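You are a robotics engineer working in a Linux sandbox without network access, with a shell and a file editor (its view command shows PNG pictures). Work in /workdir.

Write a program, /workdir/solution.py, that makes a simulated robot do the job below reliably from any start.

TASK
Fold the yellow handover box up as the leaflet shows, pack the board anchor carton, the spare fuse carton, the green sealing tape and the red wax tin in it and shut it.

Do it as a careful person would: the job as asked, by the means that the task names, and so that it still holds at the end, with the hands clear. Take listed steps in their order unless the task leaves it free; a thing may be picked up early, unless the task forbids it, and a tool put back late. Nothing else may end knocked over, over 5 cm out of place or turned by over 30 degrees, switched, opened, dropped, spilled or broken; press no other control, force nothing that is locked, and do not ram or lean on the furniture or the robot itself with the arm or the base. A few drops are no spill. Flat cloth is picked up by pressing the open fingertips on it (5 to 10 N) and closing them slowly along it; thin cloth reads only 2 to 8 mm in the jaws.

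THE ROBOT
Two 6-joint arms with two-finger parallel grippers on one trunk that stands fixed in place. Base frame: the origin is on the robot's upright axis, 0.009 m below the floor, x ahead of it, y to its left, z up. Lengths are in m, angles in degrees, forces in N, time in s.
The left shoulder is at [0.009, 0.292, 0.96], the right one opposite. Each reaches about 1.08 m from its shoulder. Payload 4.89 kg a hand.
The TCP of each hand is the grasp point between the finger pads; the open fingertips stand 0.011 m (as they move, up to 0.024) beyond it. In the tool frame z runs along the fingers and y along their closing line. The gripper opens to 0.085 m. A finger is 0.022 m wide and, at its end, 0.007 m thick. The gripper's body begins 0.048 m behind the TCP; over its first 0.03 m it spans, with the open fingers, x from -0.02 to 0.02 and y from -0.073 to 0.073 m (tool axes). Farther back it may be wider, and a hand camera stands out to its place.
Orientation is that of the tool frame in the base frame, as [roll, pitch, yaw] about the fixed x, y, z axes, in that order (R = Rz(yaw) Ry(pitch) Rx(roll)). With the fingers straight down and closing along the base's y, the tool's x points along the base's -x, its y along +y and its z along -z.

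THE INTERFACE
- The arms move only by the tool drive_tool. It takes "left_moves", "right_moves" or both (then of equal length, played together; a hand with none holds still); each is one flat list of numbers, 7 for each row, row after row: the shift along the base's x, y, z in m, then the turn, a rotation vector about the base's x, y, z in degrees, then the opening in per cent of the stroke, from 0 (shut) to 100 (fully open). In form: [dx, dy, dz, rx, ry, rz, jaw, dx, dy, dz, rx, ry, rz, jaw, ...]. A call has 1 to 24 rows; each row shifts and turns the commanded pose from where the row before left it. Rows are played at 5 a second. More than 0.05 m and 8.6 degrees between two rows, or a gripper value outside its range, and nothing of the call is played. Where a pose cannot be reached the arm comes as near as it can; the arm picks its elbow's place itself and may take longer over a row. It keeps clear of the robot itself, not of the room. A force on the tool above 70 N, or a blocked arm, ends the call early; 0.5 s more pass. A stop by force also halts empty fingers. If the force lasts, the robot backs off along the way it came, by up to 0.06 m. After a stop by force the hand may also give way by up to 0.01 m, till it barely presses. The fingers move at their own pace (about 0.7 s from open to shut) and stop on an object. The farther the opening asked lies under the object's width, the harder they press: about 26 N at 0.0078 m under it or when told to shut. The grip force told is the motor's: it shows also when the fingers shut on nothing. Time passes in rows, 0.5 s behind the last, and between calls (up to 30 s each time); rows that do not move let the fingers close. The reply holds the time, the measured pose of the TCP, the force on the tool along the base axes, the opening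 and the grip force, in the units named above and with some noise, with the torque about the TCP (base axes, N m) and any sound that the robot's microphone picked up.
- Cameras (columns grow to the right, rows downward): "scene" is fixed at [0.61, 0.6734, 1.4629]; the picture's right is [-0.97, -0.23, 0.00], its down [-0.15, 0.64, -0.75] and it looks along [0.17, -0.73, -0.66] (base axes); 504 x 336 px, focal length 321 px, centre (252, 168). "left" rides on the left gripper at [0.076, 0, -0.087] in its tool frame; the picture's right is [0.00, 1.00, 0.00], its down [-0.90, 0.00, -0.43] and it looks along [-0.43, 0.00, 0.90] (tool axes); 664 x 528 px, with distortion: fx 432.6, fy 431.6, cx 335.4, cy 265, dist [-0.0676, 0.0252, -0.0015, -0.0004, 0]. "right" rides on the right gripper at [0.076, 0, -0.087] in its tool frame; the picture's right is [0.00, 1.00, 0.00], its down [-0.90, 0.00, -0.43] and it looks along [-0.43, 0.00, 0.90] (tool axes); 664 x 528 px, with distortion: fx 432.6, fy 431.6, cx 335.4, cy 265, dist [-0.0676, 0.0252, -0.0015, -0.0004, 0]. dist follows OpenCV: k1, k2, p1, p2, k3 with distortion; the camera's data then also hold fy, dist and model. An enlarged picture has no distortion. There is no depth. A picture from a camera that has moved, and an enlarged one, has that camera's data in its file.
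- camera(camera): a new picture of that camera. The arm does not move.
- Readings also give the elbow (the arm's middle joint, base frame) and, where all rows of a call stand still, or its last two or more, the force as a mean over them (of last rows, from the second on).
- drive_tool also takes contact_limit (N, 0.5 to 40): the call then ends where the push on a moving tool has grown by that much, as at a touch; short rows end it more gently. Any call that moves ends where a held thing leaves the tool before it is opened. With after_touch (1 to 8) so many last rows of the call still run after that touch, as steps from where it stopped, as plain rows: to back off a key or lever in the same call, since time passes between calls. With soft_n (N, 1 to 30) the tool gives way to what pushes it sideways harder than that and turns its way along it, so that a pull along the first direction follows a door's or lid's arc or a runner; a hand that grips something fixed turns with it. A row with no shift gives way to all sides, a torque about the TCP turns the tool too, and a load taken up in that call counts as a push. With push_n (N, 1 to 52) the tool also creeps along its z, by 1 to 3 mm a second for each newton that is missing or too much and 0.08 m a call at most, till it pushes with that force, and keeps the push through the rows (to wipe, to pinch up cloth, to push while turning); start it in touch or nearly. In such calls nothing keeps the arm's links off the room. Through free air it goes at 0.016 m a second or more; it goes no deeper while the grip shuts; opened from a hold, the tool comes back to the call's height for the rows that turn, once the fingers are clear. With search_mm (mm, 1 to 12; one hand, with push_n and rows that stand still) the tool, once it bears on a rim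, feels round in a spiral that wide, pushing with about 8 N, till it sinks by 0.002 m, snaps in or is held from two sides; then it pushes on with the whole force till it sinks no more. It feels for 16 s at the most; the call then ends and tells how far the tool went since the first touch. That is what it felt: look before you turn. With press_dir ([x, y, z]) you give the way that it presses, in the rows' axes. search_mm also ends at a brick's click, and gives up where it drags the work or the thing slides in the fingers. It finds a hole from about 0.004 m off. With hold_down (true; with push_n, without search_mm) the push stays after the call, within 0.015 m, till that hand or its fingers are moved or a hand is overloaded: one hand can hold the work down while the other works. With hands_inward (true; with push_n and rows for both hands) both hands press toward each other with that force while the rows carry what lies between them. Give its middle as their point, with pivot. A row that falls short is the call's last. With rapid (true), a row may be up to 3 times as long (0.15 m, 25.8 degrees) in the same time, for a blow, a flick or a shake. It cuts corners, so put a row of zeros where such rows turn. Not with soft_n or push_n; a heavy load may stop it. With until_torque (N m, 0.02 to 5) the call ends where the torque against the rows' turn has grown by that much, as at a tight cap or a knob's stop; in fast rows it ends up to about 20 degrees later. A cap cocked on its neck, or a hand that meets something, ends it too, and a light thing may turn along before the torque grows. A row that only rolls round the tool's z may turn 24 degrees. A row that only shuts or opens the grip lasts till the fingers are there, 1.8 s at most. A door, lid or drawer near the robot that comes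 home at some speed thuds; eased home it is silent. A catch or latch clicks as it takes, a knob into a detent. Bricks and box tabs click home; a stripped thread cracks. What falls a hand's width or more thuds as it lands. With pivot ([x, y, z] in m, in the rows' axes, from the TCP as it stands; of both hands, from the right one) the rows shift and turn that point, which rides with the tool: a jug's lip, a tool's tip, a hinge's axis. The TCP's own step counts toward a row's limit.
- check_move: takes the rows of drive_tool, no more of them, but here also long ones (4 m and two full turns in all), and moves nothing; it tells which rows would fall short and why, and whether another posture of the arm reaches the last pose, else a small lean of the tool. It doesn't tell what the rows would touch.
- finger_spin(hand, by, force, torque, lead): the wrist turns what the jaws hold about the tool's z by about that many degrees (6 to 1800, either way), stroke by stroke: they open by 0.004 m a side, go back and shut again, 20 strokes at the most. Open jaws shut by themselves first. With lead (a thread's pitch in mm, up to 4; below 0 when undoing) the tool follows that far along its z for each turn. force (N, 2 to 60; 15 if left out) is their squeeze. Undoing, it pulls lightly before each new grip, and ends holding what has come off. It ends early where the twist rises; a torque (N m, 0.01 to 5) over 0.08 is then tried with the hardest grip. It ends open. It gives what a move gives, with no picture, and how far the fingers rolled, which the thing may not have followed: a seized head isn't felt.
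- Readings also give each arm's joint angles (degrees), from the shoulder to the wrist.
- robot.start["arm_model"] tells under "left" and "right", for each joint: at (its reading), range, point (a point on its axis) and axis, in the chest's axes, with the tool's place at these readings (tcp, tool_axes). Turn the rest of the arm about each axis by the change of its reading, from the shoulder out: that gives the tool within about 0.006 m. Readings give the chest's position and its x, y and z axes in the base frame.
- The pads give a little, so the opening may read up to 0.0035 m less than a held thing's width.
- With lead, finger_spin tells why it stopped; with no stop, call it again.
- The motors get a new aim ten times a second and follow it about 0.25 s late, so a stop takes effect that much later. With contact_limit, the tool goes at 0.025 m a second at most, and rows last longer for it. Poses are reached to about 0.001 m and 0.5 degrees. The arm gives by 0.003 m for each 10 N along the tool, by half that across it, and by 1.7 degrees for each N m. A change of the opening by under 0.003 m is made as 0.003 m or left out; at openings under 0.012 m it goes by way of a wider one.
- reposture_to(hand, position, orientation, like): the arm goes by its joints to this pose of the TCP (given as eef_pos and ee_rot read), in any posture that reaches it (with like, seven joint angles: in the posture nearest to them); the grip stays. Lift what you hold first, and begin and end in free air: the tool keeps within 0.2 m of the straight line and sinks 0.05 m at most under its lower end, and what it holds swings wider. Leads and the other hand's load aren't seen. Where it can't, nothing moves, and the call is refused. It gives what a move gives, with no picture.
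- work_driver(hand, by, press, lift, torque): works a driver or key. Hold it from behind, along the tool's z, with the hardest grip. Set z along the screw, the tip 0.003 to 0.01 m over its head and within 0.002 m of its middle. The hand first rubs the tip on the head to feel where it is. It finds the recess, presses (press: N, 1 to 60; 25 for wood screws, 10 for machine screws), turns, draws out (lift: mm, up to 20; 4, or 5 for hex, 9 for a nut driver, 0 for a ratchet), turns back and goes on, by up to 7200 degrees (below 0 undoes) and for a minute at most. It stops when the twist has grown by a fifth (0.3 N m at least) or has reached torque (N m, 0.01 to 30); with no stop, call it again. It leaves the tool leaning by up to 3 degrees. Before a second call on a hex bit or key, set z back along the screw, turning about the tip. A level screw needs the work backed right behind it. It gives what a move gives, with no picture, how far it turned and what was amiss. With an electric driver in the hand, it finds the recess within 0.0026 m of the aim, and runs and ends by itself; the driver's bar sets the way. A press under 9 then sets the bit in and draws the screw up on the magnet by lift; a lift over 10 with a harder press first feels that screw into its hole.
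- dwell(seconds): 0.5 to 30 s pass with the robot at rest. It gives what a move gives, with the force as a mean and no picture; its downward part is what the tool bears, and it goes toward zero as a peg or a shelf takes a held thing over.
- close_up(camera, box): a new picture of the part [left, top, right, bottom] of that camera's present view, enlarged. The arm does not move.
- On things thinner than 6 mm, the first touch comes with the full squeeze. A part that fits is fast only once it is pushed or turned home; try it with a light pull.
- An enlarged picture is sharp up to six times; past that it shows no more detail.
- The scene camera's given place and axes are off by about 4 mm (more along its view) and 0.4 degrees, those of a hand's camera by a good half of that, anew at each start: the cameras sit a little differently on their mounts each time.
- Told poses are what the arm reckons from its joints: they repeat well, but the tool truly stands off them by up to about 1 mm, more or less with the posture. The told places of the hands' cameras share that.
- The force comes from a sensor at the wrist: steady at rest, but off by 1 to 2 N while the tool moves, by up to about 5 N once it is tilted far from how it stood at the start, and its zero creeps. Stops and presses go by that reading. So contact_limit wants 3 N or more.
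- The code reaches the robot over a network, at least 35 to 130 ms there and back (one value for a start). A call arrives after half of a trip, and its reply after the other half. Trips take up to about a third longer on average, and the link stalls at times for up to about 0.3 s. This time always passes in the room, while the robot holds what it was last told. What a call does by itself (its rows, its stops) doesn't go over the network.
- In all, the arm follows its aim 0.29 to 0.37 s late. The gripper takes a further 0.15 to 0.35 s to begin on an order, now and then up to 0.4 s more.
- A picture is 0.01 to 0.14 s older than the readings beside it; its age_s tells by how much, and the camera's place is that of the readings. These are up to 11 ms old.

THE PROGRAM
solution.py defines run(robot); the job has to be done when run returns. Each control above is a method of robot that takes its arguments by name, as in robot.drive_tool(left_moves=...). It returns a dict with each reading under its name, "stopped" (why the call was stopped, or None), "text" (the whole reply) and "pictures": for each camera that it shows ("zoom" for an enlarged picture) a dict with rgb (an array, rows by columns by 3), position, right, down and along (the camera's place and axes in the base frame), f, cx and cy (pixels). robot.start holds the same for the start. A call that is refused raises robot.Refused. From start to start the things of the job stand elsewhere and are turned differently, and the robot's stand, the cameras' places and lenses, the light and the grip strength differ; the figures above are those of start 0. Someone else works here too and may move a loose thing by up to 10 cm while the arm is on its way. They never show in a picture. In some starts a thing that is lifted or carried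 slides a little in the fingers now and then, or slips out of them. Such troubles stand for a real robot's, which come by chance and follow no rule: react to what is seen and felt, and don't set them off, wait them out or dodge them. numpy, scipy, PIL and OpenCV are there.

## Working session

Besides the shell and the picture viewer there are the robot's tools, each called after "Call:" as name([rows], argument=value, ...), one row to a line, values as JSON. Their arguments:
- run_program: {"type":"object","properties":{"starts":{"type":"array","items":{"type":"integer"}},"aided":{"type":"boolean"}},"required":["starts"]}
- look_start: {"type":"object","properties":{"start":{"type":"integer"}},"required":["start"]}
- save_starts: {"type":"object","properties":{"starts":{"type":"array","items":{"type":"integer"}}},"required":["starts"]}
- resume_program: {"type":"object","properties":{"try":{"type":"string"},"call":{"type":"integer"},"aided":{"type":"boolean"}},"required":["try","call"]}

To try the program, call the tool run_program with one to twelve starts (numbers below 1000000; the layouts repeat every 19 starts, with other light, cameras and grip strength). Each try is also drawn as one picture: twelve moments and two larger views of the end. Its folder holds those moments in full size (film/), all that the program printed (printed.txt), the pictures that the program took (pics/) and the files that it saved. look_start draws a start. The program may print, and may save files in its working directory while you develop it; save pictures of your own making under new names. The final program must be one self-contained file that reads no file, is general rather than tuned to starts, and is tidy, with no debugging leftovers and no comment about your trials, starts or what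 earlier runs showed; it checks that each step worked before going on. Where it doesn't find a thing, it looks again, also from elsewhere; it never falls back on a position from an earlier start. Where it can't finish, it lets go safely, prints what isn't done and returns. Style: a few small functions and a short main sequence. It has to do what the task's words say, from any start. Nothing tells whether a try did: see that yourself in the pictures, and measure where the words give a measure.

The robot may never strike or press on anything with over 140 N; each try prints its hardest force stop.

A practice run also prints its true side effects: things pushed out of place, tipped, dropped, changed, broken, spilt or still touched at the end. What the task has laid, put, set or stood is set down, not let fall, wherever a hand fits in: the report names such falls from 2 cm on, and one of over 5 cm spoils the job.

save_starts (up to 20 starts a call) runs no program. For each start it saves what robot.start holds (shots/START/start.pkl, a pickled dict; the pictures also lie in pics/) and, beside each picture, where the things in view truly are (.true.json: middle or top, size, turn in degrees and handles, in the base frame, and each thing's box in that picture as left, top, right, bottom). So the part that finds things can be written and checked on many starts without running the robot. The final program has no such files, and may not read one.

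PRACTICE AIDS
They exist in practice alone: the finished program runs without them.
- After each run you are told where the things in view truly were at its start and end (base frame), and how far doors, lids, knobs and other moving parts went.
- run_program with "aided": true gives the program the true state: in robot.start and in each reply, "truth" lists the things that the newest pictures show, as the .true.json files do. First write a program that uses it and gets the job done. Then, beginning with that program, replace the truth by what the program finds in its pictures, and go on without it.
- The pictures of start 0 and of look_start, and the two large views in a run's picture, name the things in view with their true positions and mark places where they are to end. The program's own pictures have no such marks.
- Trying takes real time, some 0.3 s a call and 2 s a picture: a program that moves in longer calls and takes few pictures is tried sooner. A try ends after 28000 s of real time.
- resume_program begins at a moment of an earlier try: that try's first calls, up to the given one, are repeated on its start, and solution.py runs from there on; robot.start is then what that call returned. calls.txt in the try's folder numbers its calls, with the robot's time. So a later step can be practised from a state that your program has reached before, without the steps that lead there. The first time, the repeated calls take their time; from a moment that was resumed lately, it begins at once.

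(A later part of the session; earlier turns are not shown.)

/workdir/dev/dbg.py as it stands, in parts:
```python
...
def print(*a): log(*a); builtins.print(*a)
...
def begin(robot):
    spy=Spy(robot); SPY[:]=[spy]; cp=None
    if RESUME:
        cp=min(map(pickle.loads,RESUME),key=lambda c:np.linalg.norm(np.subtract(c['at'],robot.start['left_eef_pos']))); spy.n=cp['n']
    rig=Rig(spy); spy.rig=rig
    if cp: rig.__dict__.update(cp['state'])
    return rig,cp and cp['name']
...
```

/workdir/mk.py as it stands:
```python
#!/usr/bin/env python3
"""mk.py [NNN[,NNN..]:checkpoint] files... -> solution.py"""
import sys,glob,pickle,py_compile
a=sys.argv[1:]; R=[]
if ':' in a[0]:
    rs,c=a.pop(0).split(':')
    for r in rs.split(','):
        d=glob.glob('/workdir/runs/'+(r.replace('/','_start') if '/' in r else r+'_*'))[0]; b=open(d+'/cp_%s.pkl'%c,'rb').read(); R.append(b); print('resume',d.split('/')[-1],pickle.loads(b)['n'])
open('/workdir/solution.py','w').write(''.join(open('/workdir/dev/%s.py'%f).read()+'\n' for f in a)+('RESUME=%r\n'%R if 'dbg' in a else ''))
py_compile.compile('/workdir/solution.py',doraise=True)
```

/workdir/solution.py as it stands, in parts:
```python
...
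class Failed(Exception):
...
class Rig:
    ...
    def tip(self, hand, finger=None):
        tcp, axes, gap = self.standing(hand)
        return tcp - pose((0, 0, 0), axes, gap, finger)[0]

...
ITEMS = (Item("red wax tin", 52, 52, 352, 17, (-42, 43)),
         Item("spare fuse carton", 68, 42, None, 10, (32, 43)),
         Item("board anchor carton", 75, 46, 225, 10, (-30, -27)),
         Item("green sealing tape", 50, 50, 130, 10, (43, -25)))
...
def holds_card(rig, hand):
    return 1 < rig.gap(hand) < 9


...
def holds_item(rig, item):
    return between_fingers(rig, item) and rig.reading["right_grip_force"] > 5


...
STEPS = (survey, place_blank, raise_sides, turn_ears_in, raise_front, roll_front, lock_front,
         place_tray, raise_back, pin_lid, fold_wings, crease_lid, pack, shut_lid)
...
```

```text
truly, parts that move: yellow handover box back wall turns from 90 (shut) to 0 (open) degrees: -0 at the start, -1 to 88.5 on the way, 87.8 at the end; yellow handover box left back ear turns from 90 (shut) to 0 (open) degrees: 0 at the start, -77.2 to 139.8 on the way, 89.5 at the end; yellow handover box lid turns from 90 (shut) to 0 (open) degrees: 0 at the start, 0 to 94.3 on the way, 94.3 at the end; yellow handover box left lid wing turns from 90 (shut) to 0 (open) degrees: 0 at the start, 0 to 167.4 on the way, 96.6 at the end; yellow handover box left side turns from 90 (shut) to 0 (open) degrees: 0 at the start, 0 to 160.6 on the way, 89.7 at the end; yellow handover box right back ear turns from 90 (shut) to 0 (open) degrees: 0 at the start, -72.3 to 140.3 on the way, 89.5 at the end; yellow handover box right lid wing turns from 90 (shut) to 0 (open) degrees: 0 at the start, 0 to 167.9 on the way, 95 at the end; yellow handover box right side turns from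 90 (shut) to 0 (open) degrees: 0 at the start, 0 to 159.1 on the way, 89.7 at the end
The box is folded, packed and shut.

start 103: the program ran to its end; ended at 1405 s after 770 calls; force stops 0; side effects: none; picture: runs/052_start103/film.png
truly, at the start (base frame, m): yellow handover box middle [0.783, 0.084, 0.745], turned -18.0 degrees; board anchor carton middle [0.732, -0.256, 0.766], turned 96.0 degrees; yellow handover box inside top [0.783, 0.085, 0.746], turned -18.0 degrees; spare fuse carton middle [0.832, -0.341, 0.765], turned 102.0 degrees; green sealing tape middle [0.817, -0.243, 0.765], turned 99.0 degrees; red wax tin middle [0.747, -0.354, 0.765], turned 99.0 degrees; yellow handover box left side middle [0.67, 0.12, 0.745], turned to 0.0 degrees (shut 90.0, open 0.0); yellow handover box left front ear middle [0.633, 0.003, 0.745], turned to -0.0 degrees (shut 90.0, open 0.0); yellow handover box left back ear middle [0.708, 0.237, 0.745], turned to 0.0 degrees (shut 90.0, open 0.0); spares board middle [0.782, -0.298, 0.749], turned 99.0 degrees; yellow handover box front wall middle [0.745, -0.034, 0.745], turned to -0.0 degrees (shut 90.0, open 0.0); yellow handover box wall top middle [0.736, -0.062, 0.745], turned to -0.0 degrees (shut 90.0, open 0.0); yellow handover box inner wall middle [0.727, -0.09, 0.745], turned to -0.0 degrees (shut 90.0, open 0.0); yellow handover box back wall middle [0.821, 0.201, 0.745], turned to -0.0 degrees (shut 90.0, open 0.0); yellow handover box left lid wing middle [0.755, 0.35, 0.745], turned to 0.0 degrees (shut 90.0, open 0.0); yellow handover box right side middle [0.895, 0.048, 0.745], turned to 0.0 degrees (shut 90.0, open 0.0)
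truly, at the end (base frame, m): yellow handover box middle [0.73, 0.081, 0.745], turned -23.0 degrees; yellow handover box wall top middle [0.693, -0.005, 0.797], turned to 93.3 degrees (shut 90.0, open 0.0); yellow handover box front wall middle [0.692, -0.008, 0.771], turned to 89.5 degrees (shut 90.0, open 0.0); yellow handover box inner wall middle [0.694, -0.002, 0.771], turned to 87.2 degrees (shut 90.0, open 0.0); yellow handover box lid flap middle [0.696, 0.002, 0.773], turned to 85.4 degrees (shut 90.0, open 0.0); yellow handover box lid middle [0.732, 0.087, 0.796], turned to 93.1 degrees (shut 90.0, open 0.0); yellow handover box left lid wing middle [0.652, 0.118, 0.775], turned to 93.9 degrees (shut 90.0, open 0.0); yellow handover box left side middle [0.645, 0.117, 0.771], turned to 89.6 degrees (shut 90.0, open 0.0); yellow handover box right lid wing middle [0.81, 0.051, 0.775], turned to 93.3 degrees (shut 90.0, open 0.0); yellow handover box right side middle [0.814, 0.045, 0.771], turned to 89.6 degrees (shut 90.0, open 0.0); yellow handover box left back ear middle [0.709, 0.191, 0.771], turned to 89.5 degrees (shut 90.0, open 0.0); spares board middle [0.782, -0.298, 0.749], turned 99.0 degrees; yellow handover box back wall middle [0.768, 0.171, 0.771], turned to 87.7 degrees (shut 90.0, open 0.0)
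truly, parts that move: yellow handover box left side turns from 90 (shut) to 0 (open) degrees: 0 at the start, 0 to 159.9 on the way, 89.6 at the end; yellow handover box left front ear turns from 90 (shut) to 0 (open) degrees: -0 at the start, -75 to 139.7 on the way, 89.6 at the end; yellow handover box left back ear turns from 90 (shut) to 0 (open) degrees: 0 at the start, -75 to 139.9 on the way, 89.5 at the end; yellow handover box front wall turns from 90 (shut) to 0 (open) degrees: -0 at the start, -0 to 90.6 on the way, 89.5 at the end; yellow handover box wall top turns from 90 (shut) to 0 (open) degrees: -0 at the start, -0 to 98.4 on the way, 93.3 at the end; yellow handover box inner wall turns from 90 (shut) to 0 (open) degrees: -0 at the start, -5.6 to 108.9 on the way, 87.2 at the end; yellow handover box back wall turns from 90 (shut) to 0 (open) degrees: -0 at the start, -0 to 90.5 on the way, 87.7 at the end; yellow handover box left lid wing turns from 90 (shut) to 0 (open) degrees: 0 at the start, 0 to 163.8 on the way, 93.9 at the end
The box is folded, packed and shut.

start 104: the program ran to its end; ended at 1277 s after 717 calls; force stops 0; side effects: none; picture: runs/052_start104/film.png
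truly, at the start (base frame, m): yellow handover box middle [0.735, 0.305, 0.738], turned -16.0 degrees; board anchor carton middle [0.78, -0.022, 0.759], turned 57.0 degrees; yellow handover box inside top [0.735, 0.306, 0.739], turned -16.0 degrees; spare fuse carton middle [0.806, -0.152, 0.758], turned 63.0 degrees; green sealing tape middle [0.855, -0.065, 0.758], turned 60.0 degrees; red wax tin middle [0.731, -0.109, 0.758], turned 60.0 degrees; yellow handover box left side middle [0.621, 0.337, 0.738], turned to 0.0 degrees (shut 90.0, open 0.0); yellow handover box left front ear middle [0.587, 0.22, 0.738], turned to -0.0 degrees (shut 90.0, open 0.0); yellow handover box left back ear middle [0.655, 0.455, 0.738], turned to 0.0 degrees (shut 90.0, open 0.0); yellow handover box front wall middle [0.701, 0.186, 0.738], turned to -0.0 degrees (shut 90.0, open 0.0); yellow handover box back wall middle [0.769, 0.423, 0.738], turned to -0.0 degrees (shut 90.0, open 0.0); yellow handover box wall top middle [0.692, 0.157, 0.738], turned to -0.0 degrees (shut 90.0, open 0.0); yellow handover box inner wall middle [0.684, 0.129, 0.738], turned to 0.0 degrees (shut 90.0, open 0.0); spares board middle [0.793, -0.087, 0.742], turned 60.0 degrees; yellow handover box right side middle [0.848, 0.272, 0.738], turned to 0.0 degrees (shut 90.0, open 0.0); yellow handover box right front ear middle [0.814, 0.154, 0.738], turned to -0.0 degrees (shut 90.0, open 0.0)
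truly, at the end (base frame, m): yellow handover box middle [0.666, 0.163, 0.738], turned -19.0 degrees; yellow handover box wall top middle [0.635, 0.075, 0.791], turned to 93.3 degrees (shut 90.0, open 0.0); yellow handover box front wall middle [0.634, 0.072, 0.764], turned to 89.5 degrees (shut 90.0, open 0.0); yellow handover box inner wall middle [0.636, 0.078, 0.764], turned to 87.1 degrees (shut 90.0, open 0.0); yellow handover box lid flap middle [0.638, 0.082, 0.763], turned to 84.3 degrees (shut 90.0, open 0.0); yellow handover box lid middle [0.668, 0.17, 0.788], turned to 94.1 degrees (shut 90.0, open 0.0); yellow handover box left side middle [0.579, 0.193, 0.764], turned to 89.7 degrees (shut 90.0, open 0.0); yellow handover box left lid wing middle [0.587, 0.195, 0.767], turned to 95.5 degrees (shut 90.0, open 0.0); yellow handover box right lid wing middle [0.748, 0.139, 0.767], turned to 95.3 degrees (shut 90.0, open 0.0); yellow handover box right side middle [0.752, 0.133, 0.764], turned to 89.7 degrees (shut 90.0, open 0.0); yellow handover box left back ear middle [0.638, 0.272, 0.764], turned to 89.5 degrees (shut 90.0, open 0.0); spares board middle [0.793, -0.087, 0.742], turned 60.0 degrees; yellow handover box back wall middle [0.698, 0.255, 0.764], turned to 87.8 degrees (shut 90.0, open 0.0)
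truly, parts that move: yellow handover box left side turns from 90 (shut) to 0 (open) degrees: 0 at the start, 0 to 160.6 on the way, 89.7 at the end; yellow handover box left front ear turns from 90 (shut) to 0 (open) degrees: -0 at the start, -77.2 to 140.8 on the way, 89.6 at the end; yellow handover box left back ear turns from 90 (shut) to 0 (open) degrees: 0 at the start, -77.2 to 140 on the way, 89.5 at the end; yellow handover box front wall turns from 90 (shut) to 0 (open) degrees: -0 at the start, -0.3 to 90.5 on the way, 89.5 at the end; yellow handover box back wall turns from 90 (shut) to 0 (open) degrees: -0 at the start, -0.8 to 88.5 on the way, 87.8 at the end; yellow handover box wall top turns from 90 (shut) to 0 (open) degrees: -0 at the start, -0.2 to 97.6 on the way, 93.3 at the end; yellow handover box inner wall turns from 90 (shut) to 0 (open) degrees: 0 at the start, -1.4 to 109.3 on the way, 87.1 at the end; yellow handover box right side turns from 90 (shut) to 0 (open) degrees: 0 at the start, 0 to 159.6 on the way, 89.7 at the end
The box is folded, packed and shut.

start 105: the program ran to its end; ended at 1342 s after 751 calls; force stops 0; side effects: none; picture: runs/052_start105/film.png
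truly, at the start (base frame, m): yellow handover box middle [0.832, 0.186, 0.744], turned 10.0 degrees; board anchor carton middle [0.796, -0.177, 0.765], turned -179.0 degrees; yellow handover box inside top [0.832, 0.187, 0.746], turned 10.0 degrees; spare fuse carton middle [0.889, -0.084, 0.765], turned -173.0 degrees; green sealing tape middle [0.79, -0.092, 0.764], turned -176.0 degrees; red wax tin middle [0.896, -0.17, 0.765], turned -176.0 degrees; yellow handover box left back ear middle [0.694, 0.285, 0.744], turned to 0.0 degrees (shut 90.0, open 0.0); yellow handover box left side middle [0.716, 0.165, 0.744], turned to 0.0 degrees (shut 90.0, open 0.0); yellow handover box left lid wing middle [0.683, 0.408, 0.744], turned to 0.0 degrees (shut 90.0, open 0.0); yellow handover box back wall middle [0.81, 0.307, 0.744], turned to -0.0 degrees (shut 90.0, open 0.0); yellow handover box left front ear middle [0.738, 0.044, 0.744], turned to -0.0 degrees (shut 90.0, open 0.0); spares board middle [0.843, -0.131, 0.749], turned -176.0 degrees; yellow handover box lid middle [0.79, 0.423, 0.744], turned to -0.0 degrees (shut 90.0, open 0.0); yellow handover box front wall middle [0.854, 0.064, 0.744], turned to -0.0 degrees (shut 90.0, open 0.0); yellow handover box lid flap middle [0.769, 0.535, 0.744], turned to 0.0 degrees (shut 90.0, open 0.0); yellow handover box wall top middle [0.86, 0.035, 0.744], turned to -0.0 degrees (shut 90.0, open 0.0)
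truly, at the end (base frame, m): yellow handover box middle [0.783, 0.101, 0.744], turned 4.0 degrees; yellow handover box wall top middle [0.789, 0.008, 0.797], turned to 93.4 degrees (shut 90.0, open 0.0); yellow handover box front wall middle [0.79, 0.004, 0.771], turned to 89.5 degrees (shut 90.0, open 0.0); yellow handover box inner wall middle [0.789, 0.011, 0.771], turned to 87.1 degrees (shut 90.0, open 0.0); yellow handover box lid flap middle [0.789, 0.015, 0.772], turned to 85.3 degrees (shut 90.0, open 0.0); spares board middle [0.843, -0.131, 0.749], turned -176.0 degrees; yellow handover box lid middle [0.783, 0.108, 0.796], turned to 93.2 degrees (shut 90.0, open 0.0); yellow handover box left lid wing middle [0.698, 0.099, 0.775], turned to 94.6 degrees (shut 90.0, open 0.0); yellow handover box left side middle [0.692, 0.095, 0.771], turned to 89.6 degrees (shut 90.0, open 0.0); yellow handover box right lid wing middle [0.868, 0.11, 0.775], turned to 95.9 degrees (shut 90.0, open 0.0); yellow handover box right side middle [0.875, 0.107, 0.771], turned to 89.6 degrees (shut 90.0, open 0.0); yellow handover box left back ear middle [0.715, 0.19, 0.771], turned to 89.5 degrees (shut 90.0, open 0.0); yellow handover box back wall middle [0.777, 0.198, 0.771], turned to 87.7 degrees (shut 90.0, open 0.0)
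truly, parts that move: yellow handover box left back ear turns from 90 (shut) to 0 (open) degrees: 0 at the start, -77.3 to 139.8 on the way, 89.5 at the end; yellow handover box left side turns from 90 (shut) to 0 (open) degrees: 0 at the start, -0.1 to 160.7 on the way, 89.6 at the end; yellow handover box left lid wing turns from 90 (shut) to 0 (open) degrees: 0 at the start, -5.4 to 164.5 on the way, 94.6 at the end; yellow handover box back wall turns from 90 (shut) to 0 (open) degrees: -0 at the start, -0.6 to 90.5 on the way, 87.7 at the end; yellow handover box left front ear turns from 90 (shut) to 0 (open) degrees: -0 at the start, -77.3 to 140 on the way, 89.6 at the end; yellow handover box lid turns from 90 (shut) to 0 (open) degrees: -0 at the start, -0 to 93.2 on the way, 93.2 at the end; yellow handover box front wall turns from 90 (shut) to 0 (open) degrees: -0 at the start, -1.2 to 90.7 on the way, 89.5 at the end; yellow handover box lid flap turns from 90 (shut) to 0 (open) degrees: 0 at the start, -2 to 103.1 on the way, 85.3 at the end
The box is folded, packed and shut.

start 106: the program ran to its end; ended at 1201 s after 666 calls; force stops 0; side effects: none; picture: runs/052_start106/film.png
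truly, at the start (base frame, m): yellow handover box middle [0.766, 0.308, 0.754], turned 20.0 degrees; board anchor carton middle [0.851, -0.175, 0.775], turned -120.0 degrees; yellow handover box inside top [0.766, 0.309, 0.756], turned 20.0 degrees; spare fuse carton middle [0.821, -0.046, 0.775], turned -114.0 degrees; green sealing tape middle [0.775, -0.135, 0.774], turned -117.0 degrees; red wax tin middle [0.897, -0.086, 0.775], turned -117.0 degrees; spares board middle [0.836, -0.11, 0.759], turned -117.0 degrees; yellow handover box left back ear middle [0.613, 0.382, 0.754], turned to 0.0 degrees (shut 90.0, open 0.0); yellow handover box left side middle [0.655, 0.267, 0.754], turned to 0.0 degrees (shut 90.0, open 0.0); yellow handover box back wall middle [0.723, 0.423, 0.754], turned to -0.0 degrees (shut 90.0, open 0.0); yellow handover box left lid wing middle [0.58, 0.5, 0.754], turned to 0.0 degrees (shut 90.0, open 0.0); yellow handover box lid middle [0.682, 0.534, 0.754], turned to 0.0 degrees (shut 90.0, open 0.0); yellow handover box left front ear middle [0.698, 0.152, 0.754], turned to -0.0 degrees (shut 90.0, open 0.0); yellow handover box right back ear middle [0.834, 0.464, 0.754], turned to 0.0 degrees (shut 90.0, open 0.0); yellow handover box front wall middle [0.809, 0.192, 0.754], turned to -0.0 degrees (shut 90.0, open 0.0); yellow handover box inner wall middle [0.83, 0.137, 0.754], turned to -0.0 degrees (shut 90.0, open 0.0)
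truly, at the end (base frame, m): yellow handover box middle [0.695, 0.186, 0.754], turned 13.0 degrees; yellow handover box wall top middle [0.716, 0.095, 0.807], turned to 94.3 degrees (shut 90.0, open 0.0); yellow handover box front wall middle [0.717, 0.092, 0.781], turned to 89.5 degrees (shut 90.0, open 0.0); yellow handover box inner wall middle [0.715, 0.098, 0.78], turned to 86.2 degrees (shut 90.0, open 0.0); yellow handover box lid flap middle [0.714, 0.102, 0.779], turned to 84.1 degrees (shut 90.0, open 0.0); yellow handover box lid middle [0.693, 0.193, 0.804], turned to 94.3 degrees (shut 90.0, open 0.0); spares board middle [0.836, -0.11, 0.759], turned -117.0 degrees; yellow handover box left side middle [0.605, 0.165, 0.781], turned to 89.8 degrees (shut 90.0, open 0.0); yellow handover box left lid wing middle [0.611, 0.171, 0.783], turned to 96.7 degrees (shut 90.0, open 0.0); yellow handover box right lid wing middle [0.776, 0.209, 0.783], turned to 96.6 degrees (shut 90.0, open 0.0); yellow handover box left back ear middle [0.613, 0.263, 0.781], turned to 89.5 degrees (shut 90.0, open 0.0); yellow handover box right side middle [0.784, 0.207, 0.781], turned to 89.8 degrees (shut 90.0, open 0.0); yellow handover box back wall middle [0.672, 0.281, 0.781], turned to 87.8 degrees (shut 90.0, open 0.0)
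truly, parts that move: yellow handover box left back ear turns from 90 (shut) to 0 (open) degrees: 0 at the start, -76.9 to 140 on the way, 89.5 at the end; yellow handover box left side turns from 90 (shut) to 0 (open) degrees: 0 at the start, 0 to 160.5 on the way, 89.8 at the end; yellow handover box back wall turns from 90 (shut) to 0 (open) degrees: -0 at the start, -0.6 to 88.6 on the way, 87.8 at the end; yellow handover box left lid wing turns from 90 (shut) to 0 (open) degrees: 0 at the start, -0.8 to 167.5 on the way, 96.7 at the end; yellow handover box lid turns from 90 (shut) to 0 (open) degrees: 0 at the start, -0.2 to 94.3 on the way, 94.3 at the end; yellow handover box left front ear turns from 90 (shut) to 0 (open) degrees: -0 at the start, -76.9 to 140.5 on the way, 89.6 at the end; yellow handover box right back ear turns from 90 (shut) to 0 (open) degrees: 0 at the start, -74.3 to 140.1 on the way, 89.5 at the end; yellow handover box front wall turns from 90 (shut) to 0 (open) degrees: -0 at the start, -0 to 91 on the way, 89.5 at the end
The box is folded, packed and shut.

start 107: the program ran to its end; ended at 1201 s after 667 calls; force stops 0; side effects: none; picture: runs/052_start107/film.png
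truly, at the start (base frame, m): yellow handover box middle [0.778, 0.253, 0.753], turned 24.0 degrees; board anchor carton middle [0.797, -0.259, 0.774], turned -129.0 degrees; yellow handover box inside top [0.777, 0.255, 0.754], turned 24.0 degrees; spare fuse carton middle [0.787, -0.127, 0.773], turned -123.0 degrees; green sealing tape middle [0.728, -0.208, 0.773], turned -126.0 degrees; red wax tin middle [0.856, -0.178, 0.773], turned -126.0 degrees; yellow handover box left back ear middle [0.62, 0.317, 0.753], turned to 0.0 degrees (shut 90.0, open 0.0); yellow handover box back wall middle [0.727, 0.366, 0.753], turned to -0.0 degrees (shut 90.0, open 0.0); yellow handover box left side middle [0.67, 0.205, 0.753], turned to 0.0 degrees (shut 90.0, open 0.0); yellow handover box left lid wing middle [0.579, 0.432, 0.753], turned to 0.0 degrees (shut 90.0, open 0.0); yellow handover box lid middle [0.679, 0.473, 0.753], turned to -0.0 degrees (shut 90.0, open 0.0); yellow handover box right back ear middle [0.835, 0.414, 0.753], turned to 0.0 degrees (shut 90.0, open 0.0); yellow handover box right side middle [0.885, 0.302, 0.753], turned to -0.0 degrees (shut 90.0, open 0.0); yellow handover box left front ear middle [0.72, 0.093, 0.753], turned to -0.0 degrees (shut 90.0, open 0.0); yellow handover box front wall middle [0.828, 0.141, 0.753], turned to -0.0 degrees (shut 90.0, open 0.0); yellow handover box right lid wing middle [0.776, 0.521, 0.753], turned to 0.0 degrees (shut 90.0, open 0.0)
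truly, at the end (base frame, m): yellow handover box middle [0.779, 0.094, 0.753], turned 20.0 degrees; yellow handover box wall top middle [0.81, 0.006, 0.805], turned to 94.2 degrees (shut 90.0, open 0.0); spares board middle [0.792, -0.193, 0.757], turned -126.0 degrees; yellow handover box front wall middle [0.812, 0.003, 0.779], turned to 89.5 degrees (shut 90.0, open 0.0); yellow handover box inner wall middle [0.809, 0.009, 0.779], turned to 86.3 degrees (shut 90.0, open 0.0); yellow handover box lid flap middle [0.808, 0.013, 0.781], turned to 85.4 degrees (shut 90.0, open 0.0); yellow handover box lid middle [0.777, 0.1, 0.804], turned to 93.1 degrees (shut 90.0, open 0.0); yellow handover box left lid wing middle [0.698, 0.069, 0.784], turned to 97.3 degrees (shut 90.0, open 0.0); yellow handover box left side middle [0.693, 0.063, 0.779], turned to 89.7 degrees (shut 90.0, open 0.0); yellow handover box right side middle [0.865, 0.125, 0.779], turned to 89.7 degrees (shut 90.0, open 0.0); yellow handover box left back ear middle [0.689, 0.161, 0.779], turned to 89.5 degrees (shut 90.0, open 0.0); yellow handover box back wall middle [0.746, 0.186, 0.779], turned to 87.7 degrees (shut 90.0, open 0.0)
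truly, parts that move: yellow handover box left back ear turns from 90 (shut) to 0 (open) degrees: 0 at the start, -77 to 140.4 on the way, 89.5 at the end; yellow handover box back wall turns from 90 (shut) to 0 (open) degrees: -0 at the start, -1.2 to 89.4 on the way, 87.7 at the end; yellow handover box left side turns from 90 (shut) to 0 (open) degrees: 0 at the start, 0 to 160.6 on the way, 89.7 at the end; yellow handover box left lid wing turns from 90 (shut) to 0 (open) degrees: 0 at the start, -0.1 to 168.8 on the way, 97.3 at the end; yellow handover box lid turns from 90 (shut) to 0 (open) degrees: -0 at the start, -0 to 93.1 on the way, 93.1 at the end; yellow handover box right back ear turns from 90 (shut) to 0 (open) degrees: 0 at the start, -73.5 to 140.1 on the way, 89.6 at the end; yellow handover box right side turns from 90 (shut) to 0 (open) degrees: -0 at the start, -0 to 159.5 on the way, 89.7 at the end; yellow handover box left front ear turns from 90 (shut) to 0 (open) degrees: -0 at the start, -77.1 to 140.6 on the way, 89.6 at the end
The box is folded, packed and shut.

start 108: the program ran to its end; ended at 1272 s after 681 calls; force stops 0; side effects: none; picture: runs/052_start108/film.png
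truly, at the start (base frame, m): yellow handover box middle [0.797, 0.029, 0.744], turned 1.0 degrees; board anchor carton middle [0.869, -0.442, 0.765], turned -104.0 degrees; yellow handover box inside top [0.797, 0.03, 0.746], turned 1.0 degrees; spare fuse carton middle [0.805, -0.327, 0.765], turned -98.0 degrees; green sealing tape middle [0.785, -0.425, 0.764], turned -101.0 degrees; red wax tin middle [0.889, -0.344, 0.765], turned -101.0 degrees; yellow handover box left back ear middle [0.677, 0.149, 0.744], turned to 0.0 degrees (shut 90.0, open 0.0); yellow handover box left side middle [0.679, 0.027, 0.744], turned to 0.0 degrees (shut 90.0, open 0.0); yellow handover box left lid wing middle [0.685, 0.272, 0.744], turned to 0.0 degrees (shut 90.0, open 0.0); yellow handover box back wall middle [0.795, 0.152, 0.744], turned to -0.0 degrees (shut 90.0, open 0.0); yellow handover box left front ear middle [0.681, -0.096, 0.744], turned to -0.0 degrees (shut 90.0, open 0.0); yellow handover box lid middle [0.793, 0.27, 0.744], turned to 0.0 degrees (shut 90.0, open 0.0); yellow handover box front wall middle [0.799, -0.095, 0.744], turned to -0.0 degrees (shut 90.0, open 0.0); yellow handover box wall top middle [0.799, -0.125, 0.744], turned to -0.0 degrees (shut 90.0, open 0.0); spares board middle [0.837, -0.384, 0.749], turned -101.0 degrees; yellow handover box right back ear middle [0.913, 0.153, 0.744], turned to 0.0 degrees (shut 90.0, open 0.0)
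truly, at the end (base frame, m): yellow handover box middle [0.75, 0.041, 0.744], turned -2.0 degrees; yellow handover box wall top middle [0.748, -0.053, 0.797], turned to 93.5 degrees (shut 90.0, open 0.0); yellow handover box front wall middle [0.747, -0.056, 0.771], turned to 89.5 degrees (shut 90.0, open 0.0); yellow handover box inner wall middle [0.748, -0.049, 0.771], turned to 87.0 degrees (shut 90.0, open 0.0); yellow handover box lid flap middle [0.748, -0.045, 0.772], turned to 85.3 degrees (shut 90.0, open 0.0); yellow handover box lid middle [0.751, 0.048, 0.796], turned to 93.2 degrees (shut 90.0, open 0.0); yellow handover box left lid wing middle [0.666, 0.047, 0.775], turned to 97.2 degrees (shut 90.0, open 0.0); yellow handover box left side middle [0.659, 0.043, 0.771], turned to 89.7 degrees (shut 90.0, open 0.0); yellow handover box right lid wing middle [0.836, 0.042, 0.775], turned to 92.7 degrees (shut 90.0, open 0.0); yellow handover box right side middle [0.842, 0.038, 0.771], turned to 89.7 degrees (shut 90.0, open 0.0); yellow handover box left back ear middle [0.691, 0.136, 0.771], turned to 89.5 degrees (shut 90.0, open 0.0); spares board middle [0.837, -0.384, 0.749], turned -101.0 degrees; yellow handover box back wall middle [0.753, 0.138, 0.771], turned to 87.7 degrees (shut 90.0, open 0.0)
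truly, parts that move: yellow handover box left back ear turns from 90 (shut) to 0 (open) degrees: 0 at the start, -76.8 to 139.8 on the way, 89.5 at the end; yellow handover box left side turns from 90 (shut) to 0 (open) degrees: 0 at the start, 0 to 160.5 on the way, 89.7 at the end; yellow handover box left lid wing turns from 90 (shut) to 0 (open) degrees: 0 at the start, -4.6 to 169.4 on the way, 97.2 at the end; yellow handover box back wall turns from 90 (shut) to 0 (open) degrees: -0 at the start, -0 to 89.4 on the way, 87.7 at the end; yellow handover box left front ear turns from 90 (shut) to 0 (open) degrees: -0 at the start, -76.8 to 139.6 on the way, 89.6 at the end; yellow handover box lid turns from 90 (shut) to 0 (open) degrees: 0 at the start, 0 to 93.2 on the way, 93.2 at the end; yellow handover box front wall turns from 90 (shut) to 0 (open) degrees: -0 at the start, -0 to 90.8 on the way, 89.5 at the end; yellow handover box wall top turns from 90 (shut) to 0 (open) degrees: -0 at the start, -0 to 97.5 on the way, 93.5 at the end
The box is folded, packed and shut.

start 109: the program ran to its end; ended at 1185 s after 666 calls; force stops 0; side effects: none; picture: runs/052_start109/film.png
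truly, at the start (base frame, m): yellow handover box middle [0.825, -0.033, 0.745], turned 5.0 degrees; board anchor carton middle [0.886, -0.405, 0.766], turned -62.0 degrees; yellow handover box inside top [0.825, -0.031, 0.746], turned 5.0 degrees; spare fuse carton middle [0.761, -0.363, 0.765], turned -56.0 degrees; green sealing tape middle [0.812, -0.449, 0.765], turned -59.0 degrees; red wax tin middle [0.835, -0.319, 0.765], turned -59.0 degrees; yellow handover box left back ear middle [0.698, 0.08, 0.745], turned to 0.0 degrees (shut 90.0, open 0.0); yellow handover box left side middle [0.707, -0.042, 0.745], turned to 0.0 degrees (shut 90.0, open 0.0); yellow handover box back wall middle [0.815, 0.09, 0.745], turned to -0.0 degrees (shut 90.0, open 0.0); yellow handover box left lid wing middle [0.698, 0.203, 0.745], turned to 0.0 degrees (shut 90.0, open 0.0); yellow handover box left front ear middle [0.717, -0.164, 0.745], turned to -0.0 degrees (shut 90.0, open 0.0); yellow handover box lid middle [0.806, 0.208, 0.745], turned to 0.0 degrees (shut 90.0, open 0.0); yellow handover box front wall middle [0.835, -0.155, 0.745], turned to -0.0 degrees (shut 90.0, open 0.0); yellow handover box wall top middle [0.837, -0.185, 0.745], turned to -0.0 degrees (shut 90.0, open 0.0); yellow handover box right back ear middle [0.933, 0.099, 0.745], turned to 0.0 degrees (shut 90.0, open 0.0); yellow handover box right side middle [0.943, -0.023, 0.745], turned to 0.0 degrees (shut 90.0, open 0.0)
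truly, at the end (base frame, m): yellow handover box middle [0.733, 0.005, 0.745], turned 0.0 degrees; yellow handover box wall top middle [0.732, -0.088, 0.798], turned to 93.7 degrees (shut 90.0, open 0.0); yellow handover box front wall middle [0.732, -0.092, 0.771], turned to 89.5 degrees (shut 90.0, open 0.0); yellow handover box inner wall middle [0.732, -0.085, 0.771], turned to 86.8 degrees (shut 90.0, open 0.0); yellow handover box lid flap middle [0.732, -0.08, 0.773], turned to 85.4 degrees (shut 90.0, open 0.0); yellow handover box lid middle [0.733, 0.012, 0.797], turned to 93.1 degrees (shut 90.0, open 0.0); yellow handover box left lid wing middle [0.648, 0.009, 0.776], turned to 96.3 degrees (shut 90.0, open 0.0); yellow handover box left side middle [0.641, 0.006, 0.771], turned to 89.7 degrees (shut 90.0, open 0.0); yellow handover box right lid wing middle [0.818, 0.009, 0.776], turned to 94.0 degrees (shut 90.0, open 0.0); spares board middle [0.824, -0.384, 0.749], turned -59.0 degrees; yellow handover box right side middle [0.824, 0.005, 0.771], turned to 89.7 degrees (shut 90.0, open 0.0); yellow handover box left back ear middle [0.671, 0.099, 0.771], turned to 89.5 degrees (shut 90.0, open 0.0); yellow handover box back wall middle [0.733, 0.103, 0.771], turned to 87.7 degrees (shut 90.0, open 0.0)
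truly, parts that move: yellow handover box left back ear turns from 90 (shut) to 0 (open) degrees: 0 at the start, -76.3 to 140.4 on the way, 89.5 at the end; yellow handover box left side turns from 90 (shut) to 0 (open) degrees: 0 at the start, 0 to 160.4 on the way, 89.7 at the end; yellow handover box back wall turns from 90 (shut) to 0 (open) degrees: -0 at the start, -0 to 88.3 on the way, 87.7 at the end; yellow handover box left lid wing turns from 90 (shut) to 0 (open) degrees: 0 at the start, -0.1 to 167.8 on the way, 96.3 at the end; yellow handover box left front ear turns from 90 (shut) to 0 (open) degrees: -0 at the start, -76.4 to 139.7 on the way, 89.6 at the end; yellow handover box lid turns from 90 (shut) to 0 (open) degrees: 0 at the start, 0 to 93.1 on the way, 93.1 at the end; yellow handover box front wall turns from 90 (shut) to 0 (open) degrees: -0 at the start, -0 to 91 on the way, 89.5 at the end; yellow handover box wall top turns from 90 (shut) to 0 (open) degrees: -0 at the start, -0 to 96.8 on the way, 93.7 at the end
The box is folded, packed and shut.
```

```bash
cd /workdir && cp solution.py old/solution_052.py && ls runs/052_start100 runs/052_start100/film; ls runs/052_start100/pics | grep png | tail -14 | tr '\n' ' '; echo; head -5 runs/052_start100/calls.txt | cut -c1-200; grep -c . runs/052_start100/calls.txt; grep -hi 'thud\|left the tool\|stopp' runs/052_start10*/calls.txt | cut -c1-200 | head
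```

```text
runs/052_start100:
calls.txt
film
film.png
pics
printed.txt
solution.py

runs/052_start100/film:
00_0s.png
01_44s.png
02_80s.png
03_133s.png
04_210s.png
05_292s.png
06_454s.png
07_593s.png
08_735s.png
09_904s.png
10_1056s.png
11_1289s.png
647_right.png 651_right.png 658_left.png 669_right.png 673_right.png 677_right.png 683_left.png 695_right.png 701_left.png 703_right.png 738_left.png 740_right.png 757_left.png 759_right.png 
1 1.1 s dwell
2 2.2 s dwell
3 2.3 s camera
4 4.1 s dwell
5 6.6 s drive_tool
697
```

```bash
cd /workdir && cat > tmp/sheet.py <<'E'
import sys,glob
from PIL import Image,ImageDraw
ds=sorted(glob.glob('runs/%s_*'%sys.argv[1])); W,H=332,264; n=len(ds); cols=4
S=Image.new('RGB',(W*cols,H*((2*n+cols-1)//cols)))
for i,d in enumerate(ds):
    p=sorted(glob.glob(d+'/pics/*_right.png'),key=lambda f:int(f.split('/')[-1].split('_')[0]))
    for j,f in enumerate((p[-4],p[-1])):
        im=Image.open(f).convert('RGB').resize((W,H),Image.LANCZOS); ImageDraw.Draw(im).text((4,4),d.split('start')[1]+' '+f.split('/')[-1],fill=(255,0,255))
        k=2*i+j; S.paste(im,(k%cols*W,k//cols*H))
    print(d,len(p))
S.save('tmp/sheet.png')
E
python3 tmp/sheet.py 052
```

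```text
runs/052_start100 32
runs/052_start101 32
runs/052_start102 29
runs/052_start103 31
runs/052_start104 32
runs/052_start105 34
runs/052_start106 31
runs/052_start107 31
runs/052_start108 32
runs/052_start109 31
```

View /workdir/tmp/sheet.png

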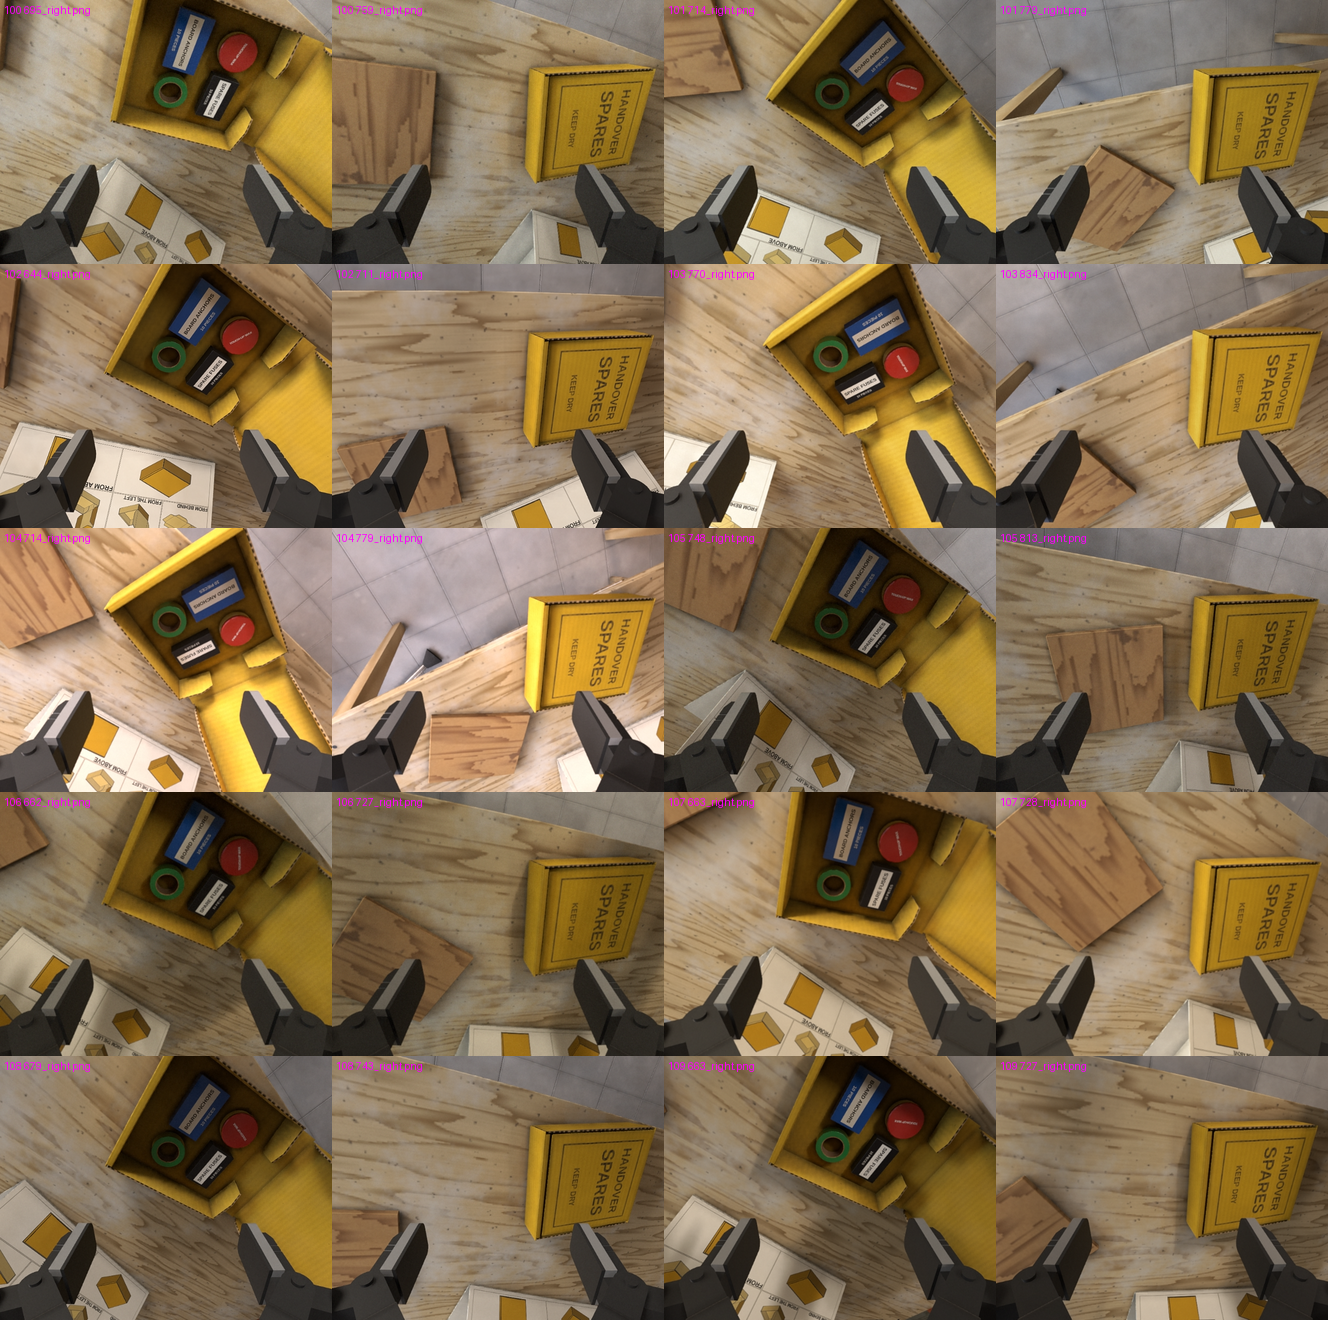

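```bash
cd /workdir && cat > dev/y4.py <<'E'
_run=run
def run(robot):
    global STEPS,Rig
    rig,done=begin(robot); names=[f.__name__ for f in STEPS]; STEPS=STEPS[names.index(done)+1:]
    n0=rig.robot.n; fired=[]; _note=rig.note
    cond={'raise_front':lambda:rig.robot.n>n0+1,
          'crease_lid':lambda:holds_item(rig,ITEMS[0]) and rig.tip('right')[2]>65 and rig.tip('right')[1]<-100,
          'place_tray':lambda:holds_card(rig,'left') and rig.tip('left')[1]<80 and rig.tip('left')[2]>200}[done]
    def note(r):
        _note(r)
        if not fired and cond(): fired.append(1); log('FIRE'); raise Failed('a test')
    rig.note=note; Rig=lambda r:rig
    _run(robot)
E
./mk.py 049/7:crease_lid $(cat parts) main dbg y4 && python3 - <<'E'
import pickle
R=[open(p,'rb').read() for p in ('runs/049_start7/cp_crease_lid.pkl','runs/051_start22/cp_raise_front.pkl','runs/051_start22/cp_place_tray.pkl')]
print([pickle.loads(b)['n'] for b in R])
open('solution.py','a').write('RESUME=%r\n'%R)
E
```

```text
resume 049_start7 457
[457, 252, 321]
```

Call:
resume_program(try="049_start7", call=457, aided=true)

```text
start 7: the program ran to its end; ended at 950 s after 59 calls; force stops 0; side effects: none; picture: runs/053_start7/film.png
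truly, at the start (base frame, m): yellow handover box middle [0.736, 0.188, 0.739], turned 10.0 degrees; board anchor carton middle [0.86, -0.182, 0.76], turned -172.0 degrees; yellow handover box inside top [0.735, 0.189, 0.741], turned 10.0 degrees; spare fuse carton middle [0.942, -0.078, 0.76], turned -166.0 degrees; green sealing tape middle [0.844, -0.097, 0.759], turned -169.0 degrees; red wax tin middle [0.958, -0.163, 0.76], turned -169.0 degrees; yellow handover box lid middle [0.695, 0.426, 0.739], turned to 0.0 degrees (shut 90.0, open 0.0); yellow handover box back wall middle [0.715, 0.309, 0.739], turned to -0.0 degrees (shut 90.0, open 0.0); yellow handover box left lid wing middle [0.588, 0.411, 0.739], turned to 0.0 degrees (shut 90.0, open 0.0); yellow handover box left back ear middle [0.599, 0.289, 0.739], turned to 0.0 degrees (shut 90.0, open 0.0); yellow handover box right lid wing middle [0.801, 0.447, 0.739], turned to 0.0 degrees (shut 90.0, open 0.0); yellow handover box lid flap middle [0.676, 0.537, 0.739], turned to 0.0 degrees (shut 90.0, open 0.0); yellow handover box right back ear middle [0.831, 0.328, 0.739], turned to 0.0 degrees (shut 90.0, open 0.0); yellow handover box left front ear middle [0.64, 0.047, 0.739], turned to -0.0 degrees (shut 90.0, open 0.0); yellow handover box left side middle [0.619, 0.168, 0.739], turned to 0.0 degrees (shut 90.0, open 0.0); yellow handover box inner wall middle [0.766, 0.008, 0.739], turned to -0.0 degrees (shut 90.0, open 0.0)
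truly, at the end (base frame, m): yellow handover box middle [0.708, 0.172, 0.739], turned 7.0 degrees; board anchor carton middle [0.86, -0.182, 0.76], turned -172.0 degrees; yellow handover box inside top [0.708, 0.174, 0.741], turned 7.0 degrees; spare fuse carton middle [0.942, -0.078, 0.76], turned -166.0 degrees; green sealing tape middle [0.844, -0.097, 0.759], turned -169.0 degrees; red wax tin middle [0.686, 0.018, 0.748], turned 131.0 degrees; yellow handover box wall top middle [0.719, 0.08, 0.793], turned to 80.6 degrees (shut 90.0, open 0.0); yellow handover box left lid wing middle [0.606, 0.311, 0.865], turned to 98.3 degrees (shut 90.0, open 0.0); yellow handover box lid flap middle [0.685, 0.356, 0.961], turned to 50.1 degrees (shut 90.0, open 0.0); yellow handover box left front ear middle [0.657, 0.072, 0.767], turned to 89.9 degrees (shut 90.0, open 0.0); yellow handover box front wall middle [0.72, 0.076, 0.766], turned to 89.6 degrees (shut 90.0, open 0.0); yellow handover box inner wall middle [0.719, 0.083, 0.767], turned to 98.5 degrees (shut 90.0, open 0.0); yellow handover box lid middle [0.687, 0.34, 0.855], turned to 39.7 degrees (shut 90.0, open 0.0); yellow handover box left side middle [0.616, 0.161, 0.766], turned to 88.7 degrees (shut 90.0, open 0.0); yellow handover box right side middle [0.799, 0.184, 0.766], turned to 88.7 degrees (shut 90.0, open 0.0); yellow handover box left back ear middle [0.633, 0.26, 0.767], turned to 83.5 degrees (shut 90.0, open 0.0)
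truly, parts that move: yellow handover box lid turns from 90 (shut) to 0 (open) degrees: 0 at the start, 0 to 39.7 on the way, 39.7 at the end; yellow handover box back wall turns from 90 (shut) to 0 (open) degrees: -0 at the start, -0 to 32.9 on the way, 32.9 at the end; yellow handover box left lid wing turns from 90 (shut) to 0 (open) degrees: 0 at the start, 0 to 98.3 on the way, 98.3 at the end; yellow handover box left back ear turns from 90 (shut) to 0 (open) degrees: 0 at the start, 0 to 83.5 on the way, 83.5 at the end; yellow handover box right lid wing turns from 90 (shut) to 0 (open) degrees: 0 at the start, 0 to 96.4 on the way, 96.4 at the end; yellow handover box lid flap turns from 90 (shut) to 0 (open) degrees: 0 at the start, 0 to 50.1 on the way, 50.1 at the end; yellow handover box right back ear turns from 90 (shut) to 0 (open) degrees: 0 at the start, 0 to 83.5 on the way, 83.5 at the end; yellow handover box left front ear turns from 90 (shut) to 0 (open) degrees: -0 at the start, -0 to 89.9 on the way, 89.9 at the end
Stopped, as a test. Not done: pack the spares, shut the lid
```

Call:
resume_program(try="051_start22", call=252, aided=true)

```text
start 22: the program ran to its end; ended at 468 s after 11 calls; force stops 1, the hardest at 70 N; side effects: spares is still touched; picture: runs/054_start22/film.png
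truly, at the start (base frame, m): yellow handover box middle [0.778, 0.196, 0.756], turned 13.0 degrees; board anchor carton middle [0.945, -0.137, 0.777], turned -52.0 degrees; yellow handover box inside top [0.778, 0.198, 0.757], turned 13.0 degrees; spare fuse carton middle [0.815, -0.117, 0.776], turned -46.0 degrees; green sealing tape middle [0.88, -0.193, 0.776], turned -49.0 degrees; red wax tin middle [0.88, -0.061, 0.776], turned -49.0 degrees; yellow handover box left back ear middle [0.635, 0.289, 0.756], turned to 0.0 degrees (shut 90.0, open 0.0); yellow handover box back wall middle [0.75, 0.316, 0.756], turned to -0.0 degrees (shut 90.0, open 0.0); yellow handover box left lid wing middle [0.617, 0.41, 0.756], turned to 0.0 degrees (shut 90.0, open 0.0); yellow handover box lid middle [0.722, 0.431, 0.756], turned to 0.0 degrees (shut 90.0, open 0.0); yellow handover box left side middle [0.663, 0.169, 0.756], turned to 0.0 degrees (shut 90.0, open 0.0); yellow handover box right back ear middle [0.865, 0.343, 0.756], turned to 0.0 degrees (shut 90.0, open 0.0); yellow handover box right lid wing middle [0.827, 0.459, 0.756], turned to 0.0 degrees (shut 90.0, open 0.0); spares board middle [0.88, -0.127, 0.76], turned -49.0 degrees; yellow handover box lid flap middle [0.696, 0.542, 0.756], turned to 0.0 degrees (shut 90.0, open 0.0); yellow handover box right side middle [0.893, 0.224, 0.756], turned to 0.0 degrees (shut 90.0, open 0.0)
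truly, at the end (base frame, m): yellow handover box middle [0.748, 0.219, 0.756], turned 12.0 degrees; board anchor carton middle [0.945, -0.137, 0.777], turned -52.0 degrees; yellow handover box inside top [0.748, 0.221, 0.757], turned 12.0 degrees; spare fuse carton middle [0.815, -0.117, 0.776], turned -46.0 degrees; green sealing tape middle [0.88, -0.193, 0.776], turned -49.0 degrees; red wax tin middle [0.88, -0.061, 0.776], turned -49.0 degrees; yellow handover box right back ear middle [0.791, 0.328, 0.785], turned to 80.6 degrees (shut 90.0, open 0.0); yellow handover box left back ear middle [0.664, 0.302, 0.785], turned to 80.7 degrees (shut 90.0, open 0.0); yellow handover box back wall middle [0.723, 0.34, 0.756], turned to 0.0 degrees (shut 90.0, open 0.0); yellow handover box right side middle [0.84, 0.238, 0.783], turned to 85.1 degrees (shut 90.0, open 0.0); yellow handover box left side middle [0.656, 0.2, 0.783], turned to 85.2 degrees (shut 90.0, open 0.0); yellow handover box right front ear middle [0.832, 0.137, 0.785], turned to 80.8 degrees (shut 90.0, open 0.0); yellow handover box left front ear middle [0.704, 0.11, 0.785], turned to 80.8 degrees (shut 90.0, open 0.0); yellow handover box front wall middle [0.772, 0.104, 0.773], turned to 38.2 degrees (shut 90.0, open 0.0); yellow handover box wall top middle [0.776, 0.084, 0.792], turned to 54.9 degrees (shut 90.0, open 0.0); yellow handover box inner wall middle [0.776, 0.086, 0.822], turned to 1.5 degrees (shut 90.0, open 0.0)
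truly, parts that move: yellow handover box left back ear turns from 90 (shut) to 0 (open) degrees: 0 at the start, -77.5 to 140 on the way, 80.7 at the end; yellow handover box back wall turns from 90 (shut) to 0 (open) degrees: -0 at the start, -0.7 to 0.1 on the way, 0 at the end; yellow handover box left lid wing turns from 90 (shut) to 0 (open) degrees: 0 at the start, 0 to 0 on the way, 0 at the end; yellow handover box lid turns from 90 (shut) to 0 (open) degrees: 0 at the start, 0 to 0.1 on the way, 0.1 at the end; yellow handover box left side turns from 90 (shut) to 0 (open) degrees: 0 at the start, 0 to 160.7 on the way, 85.2 at the end; yellow handover box right back ear turns from 90 (shut) to 0 (open) degrees: 0 at the start, -73.7 to 139.9 on the way, 80.6 at the end; yellow handover box right lid wing turns from 90 (shut) to 0 (open) degrees: 0 at the start, 0 to 0 on the way, 0 at the end; yellow handover box lid flap turns from 90 (shut) to 0 (open) degrees: 0 at the start, 0 to 0 on the way, 0 at the end
Stopped, as a test. Not done: roll the front wall over the ears, lock the tabs of the front wall, bring the lid within reach, raise the back wall, fold the wings and the flap, raise the lid, pack the spares, shut the lid
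```

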